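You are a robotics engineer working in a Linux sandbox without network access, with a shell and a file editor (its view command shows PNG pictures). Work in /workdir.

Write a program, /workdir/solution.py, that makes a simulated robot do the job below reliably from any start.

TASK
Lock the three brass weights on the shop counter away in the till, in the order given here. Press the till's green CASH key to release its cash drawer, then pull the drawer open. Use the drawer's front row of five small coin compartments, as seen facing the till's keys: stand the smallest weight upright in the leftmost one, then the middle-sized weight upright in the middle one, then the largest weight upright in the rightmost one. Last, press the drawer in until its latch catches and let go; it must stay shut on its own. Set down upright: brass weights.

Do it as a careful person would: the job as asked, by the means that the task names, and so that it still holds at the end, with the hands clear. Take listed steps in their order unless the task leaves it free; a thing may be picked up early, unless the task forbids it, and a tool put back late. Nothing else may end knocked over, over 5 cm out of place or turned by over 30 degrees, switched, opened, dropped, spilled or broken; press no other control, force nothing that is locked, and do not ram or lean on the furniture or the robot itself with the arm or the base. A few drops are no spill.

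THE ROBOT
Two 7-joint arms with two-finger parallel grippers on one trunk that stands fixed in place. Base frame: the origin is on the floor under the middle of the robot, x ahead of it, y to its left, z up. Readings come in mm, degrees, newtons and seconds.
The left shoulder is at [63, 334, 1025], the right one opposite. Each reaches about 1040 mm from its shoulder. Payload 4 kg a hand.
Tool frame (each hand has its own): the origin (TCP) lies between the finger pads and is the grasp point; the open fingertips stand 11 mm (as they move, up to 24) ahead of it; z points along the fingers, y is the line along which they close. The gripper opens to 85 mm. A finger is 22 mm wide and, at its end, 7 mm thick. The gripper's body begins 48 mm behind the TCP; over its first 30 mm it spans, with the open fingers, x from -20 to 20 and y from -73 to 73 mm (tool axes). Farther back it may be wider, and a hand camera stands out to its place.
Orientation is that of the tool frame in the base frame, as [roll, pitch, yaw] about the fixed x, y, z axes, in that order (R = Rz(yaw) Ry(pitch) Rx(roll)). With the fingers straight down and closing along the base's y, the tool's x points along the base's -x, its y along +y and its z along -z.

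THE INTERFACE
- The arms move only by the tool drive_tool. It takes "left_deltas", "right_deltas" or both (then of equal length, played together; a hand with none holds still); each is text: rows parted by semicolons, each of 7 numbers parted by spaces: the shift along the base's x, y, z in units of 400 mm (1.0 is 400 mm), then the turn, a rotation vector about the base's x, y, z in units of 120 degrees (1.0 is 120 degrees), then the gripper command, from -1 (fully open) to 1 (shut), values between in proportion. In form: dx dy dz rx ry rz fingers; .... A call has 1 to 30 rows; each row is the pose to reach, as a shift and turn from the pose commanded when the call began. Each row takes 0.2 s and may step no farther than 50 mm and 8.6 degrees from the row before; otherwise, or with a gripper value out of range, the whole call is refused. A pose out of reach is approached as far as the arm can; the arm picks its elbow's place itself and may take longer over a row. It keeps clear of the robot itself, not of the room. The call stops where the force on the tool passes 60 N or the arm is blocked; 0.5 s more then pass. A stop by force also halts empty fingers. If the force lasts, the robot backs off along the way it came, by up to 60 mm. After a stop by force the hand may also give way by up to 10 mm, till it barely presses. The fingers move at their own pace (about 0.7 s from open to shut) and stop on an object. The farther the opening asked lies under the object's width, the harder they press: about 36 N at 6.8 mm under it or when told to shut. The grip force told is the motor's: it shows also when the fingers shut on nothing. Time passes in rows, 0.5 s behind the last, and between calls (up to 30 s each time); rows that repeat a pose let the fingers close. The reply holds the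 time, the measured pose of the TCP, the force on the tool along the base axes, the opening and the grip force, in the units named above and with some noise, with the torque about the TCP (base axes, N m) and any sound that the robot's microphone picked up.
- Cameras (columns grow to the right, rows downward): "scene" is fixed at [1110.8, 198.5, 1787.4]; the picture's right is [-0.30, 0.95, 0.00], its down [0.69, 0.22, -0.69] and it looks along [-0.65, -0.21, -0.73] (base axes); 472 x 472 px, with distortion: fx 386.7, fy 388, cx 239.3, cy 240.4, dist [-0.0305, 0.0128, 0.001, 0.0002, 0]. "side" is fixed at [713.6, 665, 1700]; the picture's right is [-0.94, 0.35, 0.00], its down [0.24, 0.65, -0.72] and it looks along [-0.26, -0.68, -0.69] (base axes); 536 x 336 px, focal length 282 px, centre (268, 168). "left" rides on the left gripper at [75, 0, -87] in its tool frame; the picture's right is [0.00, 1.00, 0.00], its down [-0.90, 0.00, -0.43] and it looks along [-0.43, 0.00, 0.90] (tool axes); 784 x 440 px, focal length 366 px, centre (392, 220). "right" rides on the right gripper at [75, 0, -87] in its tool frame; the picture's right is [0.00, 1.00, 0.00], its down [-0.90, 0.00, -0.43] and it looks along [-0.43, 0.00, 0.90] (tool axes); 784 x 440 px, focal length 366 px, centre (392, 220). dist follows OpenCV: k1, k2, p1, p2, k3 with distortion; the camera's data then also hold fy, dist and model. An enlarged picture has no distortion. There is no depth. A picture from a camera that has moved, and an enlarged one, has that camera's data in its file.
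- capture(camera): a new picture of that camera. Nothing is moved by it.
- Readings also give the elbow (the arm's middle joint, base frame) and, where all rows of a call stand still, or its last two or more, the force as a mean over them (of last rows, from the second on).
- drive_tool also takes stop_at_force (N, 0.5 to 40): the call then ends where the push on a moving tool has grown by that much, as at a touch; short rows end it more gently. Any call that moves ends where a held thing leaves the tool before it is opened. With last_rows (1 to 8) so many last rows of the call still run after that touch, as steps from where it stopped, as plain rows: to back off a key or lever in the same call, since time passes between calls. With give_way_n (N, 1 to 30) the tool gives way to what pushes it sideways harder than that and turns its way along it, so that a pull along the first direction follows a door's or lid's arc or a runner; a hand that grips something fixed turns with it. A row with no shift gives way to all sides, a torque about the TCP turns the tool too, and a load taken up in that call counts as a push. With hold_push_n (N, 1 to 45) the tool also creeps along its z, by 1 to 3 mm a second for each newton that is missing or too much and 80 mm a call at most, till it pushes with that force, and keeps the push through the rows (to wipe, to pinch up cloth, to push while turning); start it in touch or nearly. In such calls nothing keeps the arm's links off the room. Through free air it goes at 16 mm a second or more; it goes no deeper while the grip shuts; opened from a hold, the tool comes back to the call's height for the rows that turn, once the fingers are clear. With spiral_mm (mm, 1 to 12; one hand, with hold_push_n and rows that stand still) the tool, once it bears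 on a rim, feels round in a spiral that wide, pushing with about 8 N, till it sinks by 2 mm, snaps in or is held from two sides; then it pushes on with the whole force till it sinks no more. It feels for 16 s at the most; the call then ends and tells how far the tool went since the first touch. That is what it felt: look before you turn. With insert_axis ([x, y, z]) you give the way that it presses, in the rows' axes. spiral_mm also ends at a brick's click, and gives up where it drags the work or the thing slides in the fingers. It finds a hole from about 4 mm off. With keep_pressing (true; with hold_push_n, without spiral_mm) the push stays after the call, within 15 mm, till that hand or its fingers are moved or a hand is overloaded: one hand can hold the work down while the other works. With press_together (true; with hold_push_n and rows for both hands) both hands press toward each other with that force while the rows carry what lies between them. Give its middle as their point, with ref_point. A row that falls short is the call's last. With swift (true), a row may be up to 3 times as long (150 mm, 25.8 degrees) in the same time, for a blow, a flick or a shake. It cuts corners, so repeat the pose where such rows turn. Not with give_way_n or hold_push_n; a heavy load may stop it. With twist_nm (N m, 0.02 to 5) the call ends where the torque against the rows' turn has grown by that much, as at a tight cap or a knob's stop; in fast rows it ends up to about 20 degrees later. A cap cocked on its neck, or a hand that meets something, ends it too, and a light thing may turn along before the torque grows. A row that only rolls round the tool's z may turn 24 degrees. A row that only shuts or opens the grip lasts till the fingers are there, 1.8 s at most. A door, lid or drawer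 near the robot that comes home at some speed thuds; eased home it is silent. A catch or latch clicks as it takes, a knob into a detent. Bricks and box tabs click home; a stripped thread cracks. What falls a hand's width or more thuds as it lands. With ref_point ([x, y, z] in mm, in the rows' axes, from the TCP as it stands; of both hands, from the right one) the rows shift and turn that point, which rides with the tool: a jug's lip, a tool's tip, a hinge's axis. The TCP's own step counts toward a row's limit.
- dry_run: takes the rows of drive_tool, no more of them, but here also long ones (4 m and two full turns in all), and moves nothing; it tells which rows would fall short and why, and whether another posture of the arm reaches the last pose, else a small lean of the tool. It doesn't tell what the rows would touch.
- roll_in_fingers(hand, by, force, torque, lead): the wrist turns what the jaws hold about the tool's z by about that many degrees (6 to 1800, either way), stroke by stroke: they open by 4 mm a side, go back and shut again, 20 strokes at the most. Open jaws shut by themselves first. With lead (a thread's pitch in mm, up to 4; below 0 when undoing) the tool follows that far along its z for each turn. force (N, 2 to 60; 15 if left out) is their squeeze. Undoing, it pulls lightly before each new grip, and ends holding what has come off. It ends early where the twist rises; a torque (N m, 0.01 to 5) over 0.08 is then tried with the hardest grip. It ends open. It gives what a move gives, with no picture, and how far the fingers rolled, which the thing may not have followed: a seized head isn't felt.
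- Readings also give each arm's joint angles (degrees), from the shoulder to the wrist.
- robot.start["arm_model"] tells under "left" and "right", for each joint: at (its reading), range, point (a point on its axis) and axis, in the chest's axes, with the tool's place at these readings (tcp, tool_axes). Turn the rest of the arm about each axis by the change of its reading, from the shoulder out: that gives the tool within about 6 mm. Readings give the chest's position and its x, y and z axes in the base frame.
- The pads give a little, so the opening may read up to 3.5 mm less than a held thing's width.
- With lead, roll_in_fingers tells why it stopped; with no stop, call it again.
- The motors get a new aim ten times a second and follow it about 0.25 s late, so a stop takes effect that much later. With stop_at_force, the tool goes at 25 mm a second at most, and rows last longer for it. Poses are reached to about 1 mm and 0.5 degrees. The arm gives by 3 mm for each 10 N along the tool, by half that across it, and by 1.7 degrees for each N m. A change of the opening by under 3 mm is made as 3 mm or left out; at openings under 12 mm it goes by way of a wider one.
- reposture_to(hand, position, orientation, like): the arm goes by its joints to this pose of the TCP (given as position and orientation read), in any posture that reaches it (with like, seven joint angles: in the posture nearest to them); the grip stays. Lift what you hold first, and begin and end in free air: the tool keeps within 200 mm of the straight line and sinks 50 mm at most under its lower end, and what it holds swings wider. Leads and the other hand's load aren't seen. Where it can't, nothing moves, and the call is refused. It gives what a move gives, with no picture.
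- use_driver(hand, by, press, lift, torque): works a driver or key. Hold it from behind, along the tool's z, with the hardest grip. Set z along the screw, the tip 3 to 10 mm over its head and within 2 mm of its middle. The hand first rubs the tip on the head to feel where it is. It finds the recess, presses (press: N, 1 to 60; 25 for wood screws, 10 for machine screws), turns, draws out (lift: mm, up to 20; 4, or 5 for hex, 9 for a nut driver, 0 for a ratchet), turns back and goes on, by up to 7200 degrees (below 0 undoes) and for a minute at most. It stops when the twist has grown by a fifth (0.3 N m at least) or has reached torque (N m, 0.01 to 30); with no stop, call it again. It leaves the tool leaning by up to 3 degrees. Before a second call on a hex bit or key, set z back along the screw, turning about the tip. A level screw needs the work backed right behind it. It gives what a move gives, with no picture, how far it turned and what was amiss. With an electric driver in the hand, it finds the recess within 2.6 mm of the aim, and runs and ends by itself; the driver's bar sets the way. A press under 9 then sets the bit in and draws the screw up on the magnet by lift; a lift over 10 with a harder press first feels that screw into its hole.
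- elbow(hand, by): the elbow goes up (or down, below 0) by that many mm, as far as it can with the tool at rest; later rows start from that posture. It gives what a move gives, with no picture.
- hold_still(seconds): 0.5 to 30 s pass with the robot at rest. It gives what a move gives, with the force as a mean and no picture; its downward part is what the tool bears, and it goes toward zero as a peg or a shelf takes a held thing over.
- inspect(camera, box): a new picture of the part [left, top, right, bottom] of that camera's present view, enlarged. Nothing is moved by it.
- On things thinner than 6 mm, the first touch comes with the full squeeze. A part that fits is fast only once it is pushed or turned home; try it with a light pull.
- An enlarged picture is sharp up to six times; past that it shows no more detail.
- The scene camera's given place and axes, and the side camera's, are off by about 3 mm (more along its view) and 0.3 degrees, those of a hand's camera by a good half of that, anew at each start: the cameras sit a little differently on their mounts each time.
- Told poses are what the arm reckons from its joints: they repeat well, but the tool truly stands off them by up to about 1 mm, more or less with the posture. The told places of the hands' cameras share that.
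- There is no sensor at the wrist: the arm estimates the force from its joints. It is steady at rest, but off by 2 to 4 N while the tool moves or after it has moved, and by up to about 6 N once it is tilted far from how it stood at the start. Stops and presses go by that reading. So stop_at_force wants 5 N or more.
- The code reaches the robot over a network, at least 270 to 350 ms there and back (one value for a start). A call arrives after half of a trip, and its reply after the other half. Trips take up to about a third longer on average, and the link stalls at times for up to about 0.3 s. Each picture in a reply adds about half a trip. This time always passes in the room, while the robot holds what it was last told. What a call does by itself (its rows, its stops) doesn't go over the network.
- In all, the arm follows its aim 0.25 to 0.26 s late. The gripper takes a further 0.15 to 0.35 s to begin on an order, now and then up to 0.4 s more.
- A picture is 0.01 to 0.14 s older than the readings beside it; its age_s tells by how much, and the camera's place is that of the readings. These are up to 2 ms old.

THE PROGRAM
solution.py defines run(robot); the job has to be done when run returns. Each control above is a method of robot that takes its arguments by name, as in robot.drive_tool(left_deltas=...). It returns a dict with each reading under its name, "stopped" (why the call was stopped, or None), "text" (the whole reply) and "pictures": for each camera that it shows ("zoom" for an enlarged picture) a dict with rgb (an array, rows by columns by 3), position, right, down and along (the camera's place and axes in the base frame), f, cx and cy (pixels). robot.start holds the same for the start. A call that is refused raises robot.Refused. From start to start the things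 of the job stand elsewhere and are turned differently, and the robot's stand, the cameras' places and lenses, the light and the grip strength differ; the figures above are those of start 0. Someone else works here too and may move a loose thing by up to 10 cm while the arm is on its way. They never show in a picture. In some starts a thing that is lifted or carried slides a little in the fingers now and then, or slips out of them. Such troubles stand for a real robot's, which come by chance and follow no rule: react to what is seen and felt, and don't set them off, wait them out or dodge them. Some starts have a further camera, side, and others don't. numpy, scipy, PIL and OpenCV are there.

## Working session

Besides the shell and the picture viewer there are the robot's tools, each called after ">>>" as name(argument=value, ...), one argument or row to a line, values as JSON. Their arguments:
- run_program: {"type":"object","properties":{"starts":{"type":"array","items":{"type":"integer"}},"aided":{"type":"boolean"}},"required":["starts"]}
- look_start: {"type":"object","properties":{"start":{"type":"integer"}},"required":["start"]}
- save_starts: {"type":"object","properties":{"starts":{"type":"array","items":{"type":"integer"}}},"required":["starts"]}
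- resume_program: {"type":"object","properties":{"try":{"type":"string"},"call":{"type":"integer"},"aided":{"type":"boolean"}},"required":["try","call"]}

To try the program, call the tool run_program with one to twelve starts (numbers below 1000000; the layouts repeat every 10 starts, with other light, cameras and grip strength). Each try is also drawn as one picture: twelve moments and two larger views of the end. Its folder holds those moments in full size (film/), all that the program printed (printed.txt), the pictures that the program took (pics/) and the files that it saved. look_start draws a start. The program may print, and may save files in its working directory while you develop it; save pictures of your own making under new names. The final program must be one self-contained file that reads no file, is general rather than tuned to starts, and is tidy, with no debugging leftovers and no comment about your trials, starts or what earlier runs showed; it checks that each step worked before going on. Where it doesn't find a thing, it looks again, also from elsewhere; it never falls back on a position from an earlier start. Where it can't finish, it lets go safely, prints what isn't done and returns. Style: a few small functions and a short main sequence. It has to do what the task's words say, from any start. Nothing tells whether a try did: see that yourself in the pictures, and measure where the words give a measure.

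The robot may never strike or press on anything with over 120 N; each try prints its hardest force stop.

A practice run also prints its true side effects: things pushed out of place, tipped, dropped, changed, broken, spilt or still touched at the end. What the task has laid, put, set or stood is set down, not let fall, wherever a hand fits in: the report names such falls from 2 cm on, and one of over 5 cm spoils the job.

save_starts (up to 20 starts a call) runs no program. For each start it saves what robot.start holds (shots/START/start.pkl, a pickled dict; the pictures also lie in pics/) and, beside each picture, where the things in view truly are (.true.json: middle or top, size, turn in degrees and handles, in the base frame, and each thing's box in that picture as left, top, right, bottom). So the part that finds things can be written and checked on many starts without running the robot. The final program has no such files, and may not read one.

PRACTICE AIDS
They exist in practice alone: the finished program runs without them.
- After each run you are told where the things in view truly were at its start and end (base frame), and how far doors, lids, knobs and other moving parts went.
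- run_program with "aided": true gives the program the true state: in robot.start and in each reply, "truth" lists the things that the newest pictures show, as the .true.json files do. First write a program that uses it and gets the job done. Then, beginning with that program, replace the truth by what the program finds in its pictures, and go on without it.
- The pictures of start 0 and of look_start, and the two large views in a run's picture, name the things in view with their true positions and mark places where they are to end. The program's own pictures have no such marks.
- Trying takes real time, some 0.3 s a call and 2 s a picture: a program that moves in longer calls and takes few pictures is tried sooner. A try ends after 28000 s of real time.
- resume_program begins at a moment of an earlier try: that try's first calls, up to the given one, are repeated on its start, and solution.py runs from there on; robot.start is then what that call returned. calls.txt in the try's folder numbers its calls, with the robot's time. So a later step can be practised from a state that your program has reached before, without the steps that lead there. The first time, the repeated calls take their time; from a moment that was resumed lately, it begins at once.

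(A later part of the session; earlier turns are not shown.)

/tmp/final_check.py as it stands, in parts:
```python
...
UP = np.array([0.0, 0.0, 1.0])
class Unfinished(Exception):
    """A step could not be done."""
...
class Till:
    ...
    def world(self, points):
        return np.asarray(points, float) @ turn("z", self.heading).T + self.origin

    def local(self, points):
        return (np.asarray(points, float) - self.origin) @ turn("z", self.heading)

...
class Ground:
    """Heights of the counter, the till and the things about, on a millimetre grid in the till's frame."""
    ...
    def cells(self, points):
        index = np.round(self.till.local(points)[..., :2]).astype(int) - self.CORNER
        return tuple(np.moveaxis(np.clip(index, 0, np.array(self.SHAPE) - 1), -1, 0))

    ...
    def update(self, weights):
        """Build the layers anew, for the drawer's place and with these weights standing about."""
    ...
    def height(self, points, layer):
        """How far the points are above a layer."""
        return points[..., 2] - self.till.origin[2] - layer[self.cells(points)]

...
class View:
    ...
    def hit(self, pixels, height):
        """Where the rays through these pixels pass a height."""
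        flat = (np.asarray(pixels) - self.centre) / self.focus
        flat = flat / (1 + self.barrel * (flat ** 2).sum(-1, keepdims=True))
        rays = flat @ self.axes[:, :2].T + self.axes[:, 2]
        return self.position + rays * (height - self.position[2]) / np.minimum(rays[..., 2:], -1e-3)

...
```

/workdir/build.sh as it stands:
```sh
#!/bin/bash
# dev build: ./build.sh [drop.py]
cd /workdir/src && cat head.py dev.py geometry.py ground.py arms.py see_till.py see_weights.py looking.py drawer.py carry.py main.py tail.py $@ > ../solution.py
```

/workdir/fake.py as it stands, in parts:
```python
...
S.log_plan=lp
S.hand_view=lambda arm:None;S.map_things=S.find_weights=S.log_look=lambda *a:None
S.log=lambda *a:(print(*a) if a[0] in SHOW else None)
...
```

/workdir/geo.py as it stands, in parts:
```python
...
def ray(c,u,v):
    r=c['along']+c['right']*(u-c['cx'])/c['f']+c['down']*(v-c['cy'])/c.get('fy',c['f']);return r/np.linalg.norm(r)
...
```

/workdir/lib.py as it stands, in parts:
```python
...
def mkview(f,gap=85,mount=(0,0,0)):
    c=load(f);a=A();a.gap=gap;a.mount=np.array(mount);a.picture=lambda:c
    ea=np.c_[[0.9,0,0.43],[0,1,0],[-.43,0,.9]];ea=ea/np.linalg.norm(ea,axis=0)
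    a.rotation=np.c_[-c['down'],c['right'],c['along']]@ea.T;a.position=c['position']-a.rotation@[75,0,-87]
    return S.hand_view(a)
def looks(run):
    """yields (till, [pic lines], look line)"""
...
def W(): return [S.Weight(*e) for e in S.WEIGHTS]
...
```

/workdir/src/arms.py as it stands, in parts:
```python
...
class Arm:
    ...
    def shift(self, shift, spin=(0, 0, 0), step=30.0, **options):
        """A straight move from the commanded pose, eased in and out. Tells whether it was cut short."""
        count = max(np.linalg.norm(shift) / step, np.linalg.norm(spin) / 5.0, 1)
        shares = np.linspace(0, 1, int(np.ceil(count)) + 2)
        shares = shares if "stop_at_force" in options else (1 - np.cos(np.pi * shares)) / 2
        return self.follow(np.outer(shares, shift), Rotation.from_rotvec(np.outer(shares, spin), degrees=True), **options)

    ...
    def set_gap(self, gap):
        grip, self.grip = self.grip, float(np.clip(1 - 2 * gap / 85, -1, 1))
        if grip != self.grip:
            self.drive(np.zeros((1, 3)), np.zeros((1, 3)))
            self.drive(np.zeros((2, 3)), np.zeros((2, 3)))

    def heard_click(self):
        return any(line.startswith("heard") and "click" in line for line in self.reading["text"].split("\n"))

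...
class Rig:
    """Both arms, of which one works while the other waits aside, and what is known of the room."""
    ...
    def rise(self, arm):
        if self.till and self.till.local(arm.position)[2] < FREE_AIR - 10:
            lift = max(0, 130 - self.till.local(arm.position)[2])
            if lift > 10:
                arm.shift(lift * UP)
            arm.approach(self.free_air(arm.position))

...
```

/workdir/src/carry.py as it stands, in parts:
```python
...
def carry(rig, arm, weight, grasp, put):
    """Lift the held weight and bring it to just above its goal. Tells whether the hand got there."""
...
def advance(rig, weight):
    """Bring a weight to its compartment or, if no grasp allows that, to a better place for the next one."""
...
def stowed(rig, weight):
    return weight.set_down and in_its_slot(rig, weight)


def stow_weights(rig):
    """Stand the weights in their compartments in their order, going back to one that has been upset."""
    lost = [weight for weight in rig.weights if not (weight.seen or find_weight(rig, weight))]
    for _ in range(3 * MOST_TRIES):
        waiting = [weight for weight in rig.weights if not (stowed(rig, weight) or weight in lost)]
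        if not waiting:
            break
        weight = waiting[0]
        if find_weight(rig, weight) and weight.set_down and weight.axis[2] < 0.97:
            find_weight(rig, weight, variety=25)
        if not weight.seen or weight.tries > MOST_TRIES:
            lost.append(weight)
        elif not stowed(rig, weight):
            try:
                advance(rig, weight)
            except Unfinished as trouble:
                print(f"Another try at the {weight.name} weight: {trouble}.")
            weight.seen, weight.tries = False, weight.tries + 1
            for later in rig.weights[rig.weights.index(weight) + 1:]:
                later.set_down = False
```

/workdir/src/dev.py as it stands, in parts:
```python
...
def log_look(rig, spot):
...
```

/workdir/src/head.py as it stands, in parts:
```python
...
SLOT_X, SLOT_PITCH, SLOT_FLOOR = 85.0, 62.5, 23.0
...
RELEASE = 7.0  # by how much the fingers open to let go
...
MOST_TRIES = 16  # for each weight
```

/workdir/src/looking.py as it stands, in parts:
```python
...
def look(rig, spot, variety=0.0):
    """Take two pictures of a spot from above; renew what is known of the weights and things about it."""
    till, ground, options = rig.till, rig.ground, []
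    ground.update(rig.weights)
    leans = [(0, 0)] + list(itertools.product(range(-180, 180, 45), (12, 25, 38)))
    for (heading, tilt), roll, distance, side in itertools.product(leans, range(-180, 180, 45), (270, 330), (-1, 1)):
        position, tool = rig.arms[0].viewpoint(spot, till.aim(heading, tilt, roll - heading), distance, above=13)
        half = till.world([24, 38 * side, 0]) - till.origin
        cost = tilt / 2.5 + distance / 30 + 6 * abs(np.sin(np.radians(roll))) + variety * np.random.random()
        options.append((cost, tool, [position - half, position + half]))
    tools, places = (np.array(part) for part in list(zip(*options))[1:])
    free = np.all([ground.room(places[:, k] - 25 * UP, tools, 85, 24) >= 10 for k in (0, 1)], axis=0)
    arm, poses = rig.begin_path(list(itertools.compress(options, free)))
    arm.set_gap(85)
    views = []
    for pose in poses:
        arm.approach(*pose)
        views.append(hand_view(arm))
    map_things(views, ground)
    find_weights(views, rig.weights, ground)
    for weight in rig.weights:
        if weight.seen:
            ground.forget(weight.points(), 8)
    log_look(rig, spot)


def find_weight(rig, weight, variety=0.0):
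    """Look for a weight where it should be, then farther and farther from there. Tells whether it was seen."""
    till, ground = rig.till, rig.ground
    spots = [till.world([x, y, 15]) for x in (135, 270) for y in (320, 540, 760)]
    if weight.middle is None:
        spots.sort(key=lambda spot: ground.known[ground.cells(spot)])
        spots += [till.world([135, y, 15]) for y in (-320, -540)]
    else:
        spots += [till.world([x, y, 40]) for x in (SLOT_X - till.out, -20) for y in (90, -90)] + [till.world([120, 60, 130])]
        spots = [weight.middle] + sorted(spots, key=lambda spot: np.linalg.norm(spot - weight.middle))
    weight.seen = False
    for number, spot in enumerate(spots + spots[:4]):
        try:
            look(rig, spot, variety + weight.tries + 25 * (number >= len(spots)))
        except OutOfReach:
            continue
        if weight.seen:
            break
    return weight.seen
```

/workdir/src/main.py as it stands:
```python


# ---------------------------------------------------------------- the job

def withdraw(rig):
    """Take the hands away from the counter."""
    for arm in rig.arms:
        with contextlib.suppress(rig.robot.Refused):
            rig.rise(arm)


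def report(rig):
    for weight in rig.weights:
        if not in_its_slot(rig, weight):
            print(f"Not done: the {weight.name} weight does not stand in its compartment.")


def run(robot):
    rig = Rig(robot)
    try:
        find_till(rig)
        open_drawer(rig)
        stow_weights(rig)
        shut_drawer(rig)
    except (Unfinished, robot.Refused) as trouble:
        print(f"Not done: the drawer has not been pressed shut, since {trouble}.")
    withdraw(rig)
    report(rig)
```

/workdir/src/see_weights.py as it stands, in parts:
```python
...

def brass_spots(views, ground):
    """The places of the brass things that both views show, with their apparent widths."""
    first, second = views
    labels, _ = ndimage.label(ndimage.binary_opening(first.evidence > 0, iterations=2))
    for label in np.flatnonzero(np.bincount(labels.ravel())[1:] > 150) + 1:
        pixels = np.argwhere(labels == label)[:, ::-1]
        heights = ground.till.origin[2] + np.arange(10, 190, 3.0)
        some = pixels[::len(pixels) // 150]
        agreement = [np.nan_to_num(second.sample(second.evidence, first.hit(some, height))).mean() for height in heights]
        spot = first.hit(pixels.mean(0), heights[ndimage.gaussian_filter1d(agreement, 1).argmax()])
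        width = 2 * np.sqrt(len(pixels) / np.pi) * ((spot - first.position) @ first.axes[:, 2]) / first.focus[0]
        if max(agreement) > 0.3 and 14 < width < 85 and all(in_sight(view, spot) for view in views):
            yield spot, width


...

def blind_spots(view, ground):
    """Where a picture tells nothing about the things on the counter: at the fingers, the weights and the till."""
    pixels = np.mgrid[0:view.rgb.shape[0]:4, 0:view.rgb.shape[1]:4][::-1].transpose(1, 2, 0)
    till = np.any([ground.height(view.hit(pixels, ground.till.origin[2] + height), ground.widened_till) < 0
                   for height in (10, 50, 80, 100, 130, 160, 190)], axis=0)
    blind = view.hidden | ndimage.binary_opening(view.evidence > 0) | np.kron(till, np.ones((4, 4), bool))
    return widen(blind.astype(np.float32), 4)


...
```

View /workdir/my/a.png

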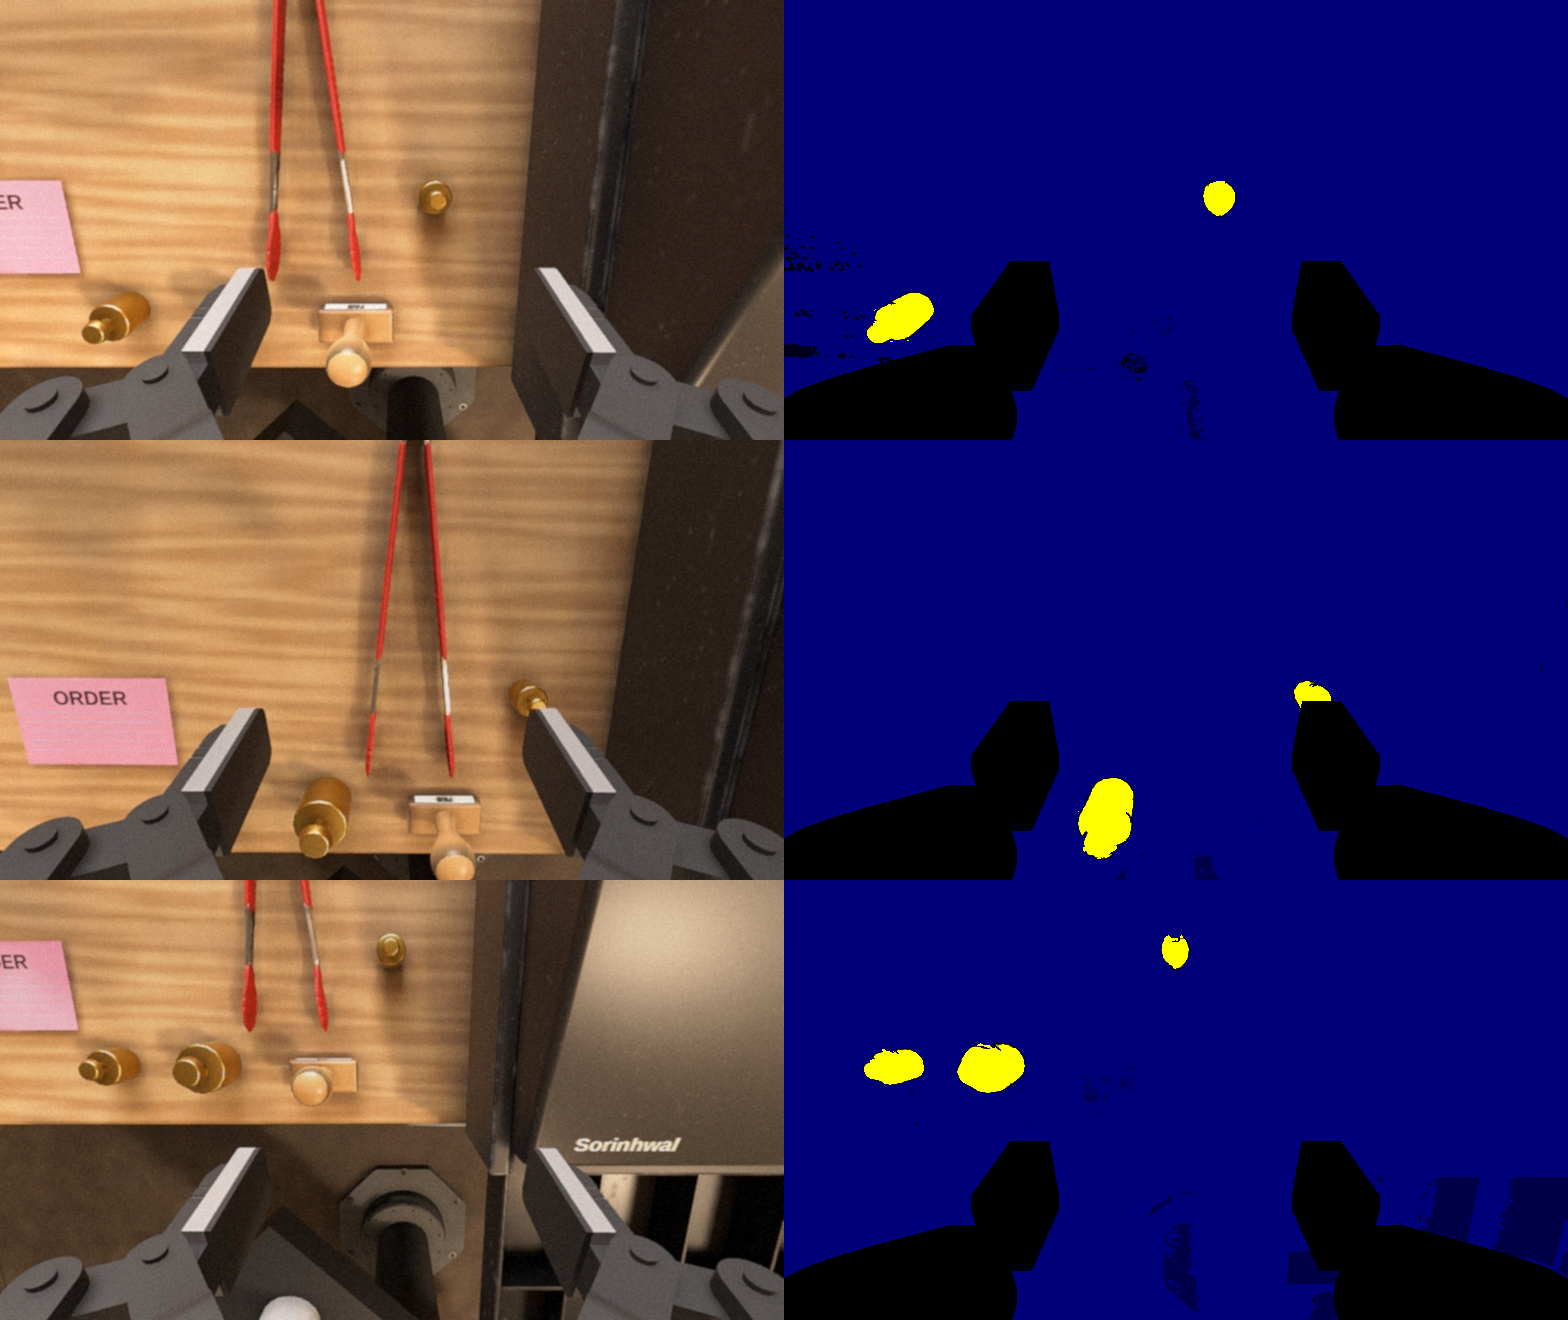

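```bash
cd /workdir; export OMP_NUM_THREADS=1 OPENBLAS_NUM_THREADS=1; python - <<'E'
def sub(f,a,b):
    s=open('src/'+f).read(); assert s.count(a)==1,(f,a,s.count(a)); open('src/'+f,'w').write(s.replace(a,b))
sub('see_weights.py','''def brass_spots(views, ground):
    """The places of the brass things that both views show, with their apparent widths."""
    first, second = views
    labels, _ = ndimage.label(ndimage.binary_opening(first.evidence > 0, iterations=2))
    for label in np.flatnonzero(np.bincount(labels.ravel())[1:] > 150) + 1:
        pixels = np.argwhere(labels == label)[:, ::-1]
''','''def brass_blobs(view):
    """The pixels of each brass thing in a view."""
    labels, _ = ndimage.label(ndimage.binary_opening(view.evidence > 0, iterations=2))
    return [np.argwhere(labels == label)[:, ::-1] for label in np.flatnonzero(np.bincount(labels.ravel())[1:] > 150) + 1]


def brass_spots(views, ground):
    """The places of the brass things that both views show, with their apparent widths."""
    first, second = views
    for pixels in brass_blobs(first):
''')
sub('see_weights.py','''def blind_spots(''','''def glimpses(views, weights, ground):
    """The places of brass in either view that no weight accounts for."""
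    heights = ground.till.origin[2] + np.arange(190, 10, -5.0)[:, None]
    rays = [view.hit(pixels.mean(0), heights) for view in views for pixels in brass_blobs(view)]
    places = [place for ray in rays for place in ray[ground.height(ray, ground.fixed) < 20][:1]]
    return [place for place in places
            if not any(weight.seen and np.linalg.norm(place - weight.middle) < weight.size for weight in weights)]


def blind_spots(''')
s=open('src/looking.py').read()
i=s.index('def find_weight(')
s=s[:i]+'''def search_spots(rig, weight):
    """Where a weight should be, then places farther and farther from there."""
    till, ground = rig.till, rig.ground
    spots = [till.world([x, y, 15]) for x in (135, 240) for y in (320, 540, 760)]
    if weight.middle is None:
        return sorted(spots, key=lambda spot: ground.known[ground.cells(spot)]) + [till.world([135, y, 15]) for y in (-320, -540)]
    spots += [till.world([x, y, 40]) for x in (SLOT_X - till.out, -20) for y in (90, -90)]
    spots += [till.world(spot) for spot in ([120, 60, 130], [350, 320, 15], [350, 540, 15])]
    return [weight.middle] + sorted(spots, key=lambda spot: np.linalg.norm(spot - weight.middle))


def find_weight(rig, weight, variety=0.0):
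    """Search till the weight is seen, following up each glimpse of brass; a second look is taken from elsewhere."""
    spots, glimpsed, visited = 2 * search_spots(rig, weight), [], []

    def visits(spot):
        return sum(np.linalg.norm(spot - other) < 30 for other in visited)

    weight.seen, first = False, spots[0]
    while not weight.seen:
        if not spots:
            raise Unfinished(f"the {weight.name} weight was not found")
        glimpsed = sorted((spot for spot in glimpsed if visits(spot) < 2 + len(visited) // 10), key=lambda spot: np.linalg.norm(spot - first))
        spot = glimpsed.pop(0) if glimpsed and len(visited) < 40 else spots.pop(0)
        with contextlib.suppress(OutOfReach):
            glimpsed = look(rig, spot, variety + weight.tries + 25 * min(visits(spot), 1))
        visited.append(spot)
'''
s=s.replace('''    """Take two pictures of a spot from above; renew what is known of the weights and things about it."""''','''    """Take two pictures of a spot and renew what is known of the things about it. Gives where else brass shows."""''')
s=s.replace("    log_look(rig, spot)\n","    log_look(rig, spot)\n    return glimpses(views, rig.weights, ground)\n")
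open('src/looking.py','w').write(s)
s=open('src/carry.py').read()
i=s.index('def stow_weights(')
s=s[:i]+'''def stow_weights(rig, count):
    """Stand the first so many weights in their compartments, going back to an earlier one that has been upset."""
    for _ in range(2 * MOST_TRIES):
        weight = next((weight for weight in rig.weights[:count] if not stowed(rig, weight)), None)
        if weight is None:
            return
        find_weight(rig, weight)
        if weight.set_down and weight.axis[2] < 0.97:
            find_weight(rig, weight, variety=25)
        if stowed(rig, weight):
            continue
        if weight.tries >= MOST_TRIES:
            break
        try:
            advance(rig, weight)
        except Unfinished as trouble:
            print(f"Another try at the {weight.name} weight, since {trouble}.")
        weight.seen, weight.tries = False, weight.tries + 1
        for later in rig.weights[rig.weights.index(weight) + 1:]:
            later.set_down = False
    raise Unfinished(f"the {weight.name} weight could not be made to stand in its compartment")
'''
open('src/carry.py','w').write(s)
open('src/main.py','w').write('''

# ---------------------------------------------------------------- the job

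def survey(rig):
    for weight in rig.weights:
        if not weight.seen:
            find_weight(rig, weight)


def withdraw(rig):
    """Put down what is still held, and take the hands away from the counter."""
    for arm in rig.arms:
        with contextlib.suppress(rig.robot.Refused):
            if arm.is_gripping() and arm.shift(-250 * UP, step=5, stop_at_force=8):
                arm.set_gap(arm.gap + RELEASE)
            rig.rise(arm)


def run(robot):
    rig = Rig(robot)
    steps = [("find the till", find_till),
             ("open the drawer", open_drawer),
             ("find the weights", survey),
             ("stand the smallest weight in the leftmost compartment", lambda rig: stow_weights(rig, 1)),
             ("stand the middle-sized weight in the middle compartment", lambda rig: stow_weights(rig, 2)),
             ("stand the largest weight in the rightmost compartment", lambda rig: stow_weights(rig, 3)),
             ("press the drawer shut", shut_drawer)]
    try:
        while steps:
            steps[0][1](rig)
            del steps[0]
    except (Unfinished, robot.Refused) as trouble:
        print(f"Stopped, since {trouble}. Not done: {'; '.join(name for name, _ in steps)}.")
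    withdraw(rig)
''')
sub('arms.py','''    def heard_click(self):''','''    def is_gripping(self):
        return self.gap > 42.5 * (1 - self.grip) + 3 and self.reading[self.hand + "_finger_force"] > 5

    def heard_click(self):''')
E
./build.sh; cat > t_gl.py <<'E'
from lib import *
import multiprocessing as mp
def one(run):
    g=None;out=[]
    for k,(till,pics,l) in enumerate(looks(run)):
        if g is None: g=S.Ground(till);ws=W()
        g.till.out=till.out;g.update([])
        vs=[mkview(*p[:3]) for p in pics]
        T={t[0]:t for p in pics for t in p[3]}
        for w in ws:
            t=T.get((w.name+' ')[:6]);w.seen=bool(t)
            if t:w.middle=np.array(t[1])-[0,0,w.size*.13]
        gl=S.glimpses(vs,ws,g)
        if gl: out.append((pics[0][0][-13:],[till.local(p).round().tolist() for p in gl]))
    return run,k+1,out
if __name__=='__main__':
    runs=[d[5:] for p in sys.argv[1].split(',') for d in sorted(glob.glob(f'runs/{p}*'))]
    with mp.Pool(2) as p:
        for r in p.imap(one,runs): print(r)
E
timeout 570 python t_gl.py 011,012,013 | cut -c1-700
```

```text
('011_start1', 18, [])
('011_start4', 8, [])
('012_start1', 7, [])
('012_start2', 42, [('205_right.png', [[-98.0, -138.0, 40.0]]), ('266_right.png', [[-133.0, 95.0, 70.0]]), ('288_right.png', [[-135.0, 95.0, 75.0]]), ('820_right.png', [[1.0, -156.0, 85.0], [-162.0, -149.0, 40.0]]), ('860_right.png', [[-129.0, 94.0, 70.0]])])
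('012_start3', 13, [])
('012_start8', 37, [('/320_left.png', [[-128.0, 95.0, 75.0]]), ('/569_left.png', [[51.0, -493.0, 15.0]])])
('013_start0', 41, [('/157_left.png', [[-91.0, 138.0, 85.0]]), ('/250_left.png', [[-87.0, 159.0, 85.0], [-91.0, 136.0, 80.0]]), ('/306_left.png', [[-90.0, 138.0, 85.0]]), ('/336_left.png', [[-89.0, 137.0, 85.0]]), ('/342_left.png', [[-91.0, 138.0, 85.0]]), ('/366_left.png', [[-91.0, 137.0, 85.0]]), ('/403_left.png', [[-91.0, 146.0, 80.0]]), ('/433_left.png', [[-88.0, 151.0, 85.0]]), ('/465_left.png', [[69.0, 158.0, 155.0]]), ('/543_left.png', [[197.0, -647.0, 15.0], [231.0, -108.0, 190.0], [226.0, -607.0, 15.0], [217.0, -48.0, 190.0]])])
('013_start5', 23, [])
('013_start7', 34, [('/444_left.png', [[230.0, -2.0, 190.0]])])
('013_start9', 13, [('/156_left.png', [[59.0, 969.0, 15.0]]), ('/162_left.png', [[60.0, 998.0, 15.0]]), ('266_right.png', [[-136.0, 95.0, 75.0]])])
```

```bash
cd /workdir; export OMP_NUM_THREADS=1 OPENBLAS_NUM_THREADS=1; python - <<'E'
def sub(f,a,b):
    s=open('src/'+f).read(); assert s.count(a)==1,(f,a,s.count(a)); open('src/'+f,'w').write(s.replace(a,b))
s=open('src/see_weights.py').read()
i=s.index('def glimpses(');j=s.index('def blind_spots(')
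s=s[:i]+'''def glimpses(views, ground):
    """The rough places of the brass things that either view shows."""
    heights = ground.till.origin[2] + np.arange(190, 10, -5.0)[:, None]
    rays = [view.hit(pixels.mean(0), heights) for view in views for pixels in brass_blobs(view)]
    return [place for ray in rays for place in ray[ground.height(ray, ground.fixed) < 20][:1]]


'''+s[j:]
open('src/see_weights.py','w').write(s)
s=open('src/looking.py').read()
s=s.replace("glimpses(views, rig.weights, ground)","glimpses(views, ground)")
i=s.index('def find_weight(')
s=s[:i]+'''def find_weight(rig, weight, variety=0.0):
    """Search till the weight is seen, following up each glimpse of brass; a second look is taken from elsewhere."""
    spots, glimpsed, visited = 2 * search_spots(rig, weight), [], []

    def visits(spot):
        return sum(np.linalg.norm(spot - other) < 30 for other in visited)

    def unexplained(spot):
        return not any(other.seen and np.linalg.norm(spot - other.middle) < other.size + 15 for other in rig.weights)

    weight.seen = False
    while not weight.seen:
        if not spots:
            raise Unfinished(f"the {weight.name} weight was not found")
        leads = [spot for spot in glimpsed if visits(spot) < 3 and unexplained(spot) and len(visited) < 30]
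        spot = min(leads, key=lambda spot: np.linalg.norm(spot - visited[0]) + 100 * visits(spot)) if leads else spots.pop(0)
        with contextlib.suppress(OutOfReach):
            glimpsed += look(rig, spot, variety + weight.tries + 25 * (visits(spot) > 0))
        visited.append(spot)
'''
open('src/looking.py','w').write(s)
E
sed -i 's/S.map_things=S.find_weights=S.log_look=/S.glimpses=S.map_things=S.find_weights=S.log_look=/' fake.py; ./build.sh; timeout 500 python fake.py 8 2>&1 | cut -c1-100
```

```text
== 8
chosen left 5 9.4 11.0 193 [340, 15]
chosen left 70 5.1 18.1 175 [245, 0]
PLAN small cost 3.5 w 25 gap 49 pick [124.6 214.6  36.8] tilt 12 x [ 0.3  0.9 -0.2] z [-0.1 -0.2 -1.
carry [[125, 215, 37], [125, 215, 63], [125, 215, 116], [105, 212, 164], [83, 187, 198], [59, 141, 1
chosen left 17 14.7 9.0 314 [723, 247]
t 7 miss 0.0
chosen left 16 14.7 9.0 176 [643, 5]
chosen left 2458 14.2 7.5 194 [4514, 0]
PLAN middle cost 1.8 w 31 gap 55 pick [103.9 501.3  37.3] tilt 0 x [ 0. -1.  0.] z [ 0.  0. -1.] put
carry [[104, 501, 37], [104, 501, 64], [141, 478, 73], [169, 436, 73], [168, 387, 81], [160, 336, 81
chosen left 17 13.2 9.0 348 [562, 277]
t 16 miss 0.0
chosen left 17 14.5 9.0 172 [639, 14]
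chosen left 2407 16.9 6.5 164 [3447, 0]
PLAN large cost 3.5 w 42 gap 66 pick [103.9 412.2  51.3] tilt 0 x [ 0.3 -1.   0. ] z [ 0.  0. -1.] p
carry [[104, 412, 51], [104, 412, 78], [141, 396, 95], [160, 347, 95], [160, 297, 101], [156, 263, 1
chosen left 491 10.7 13.8 389 [365, 270]
t 22 miss 0.0
```

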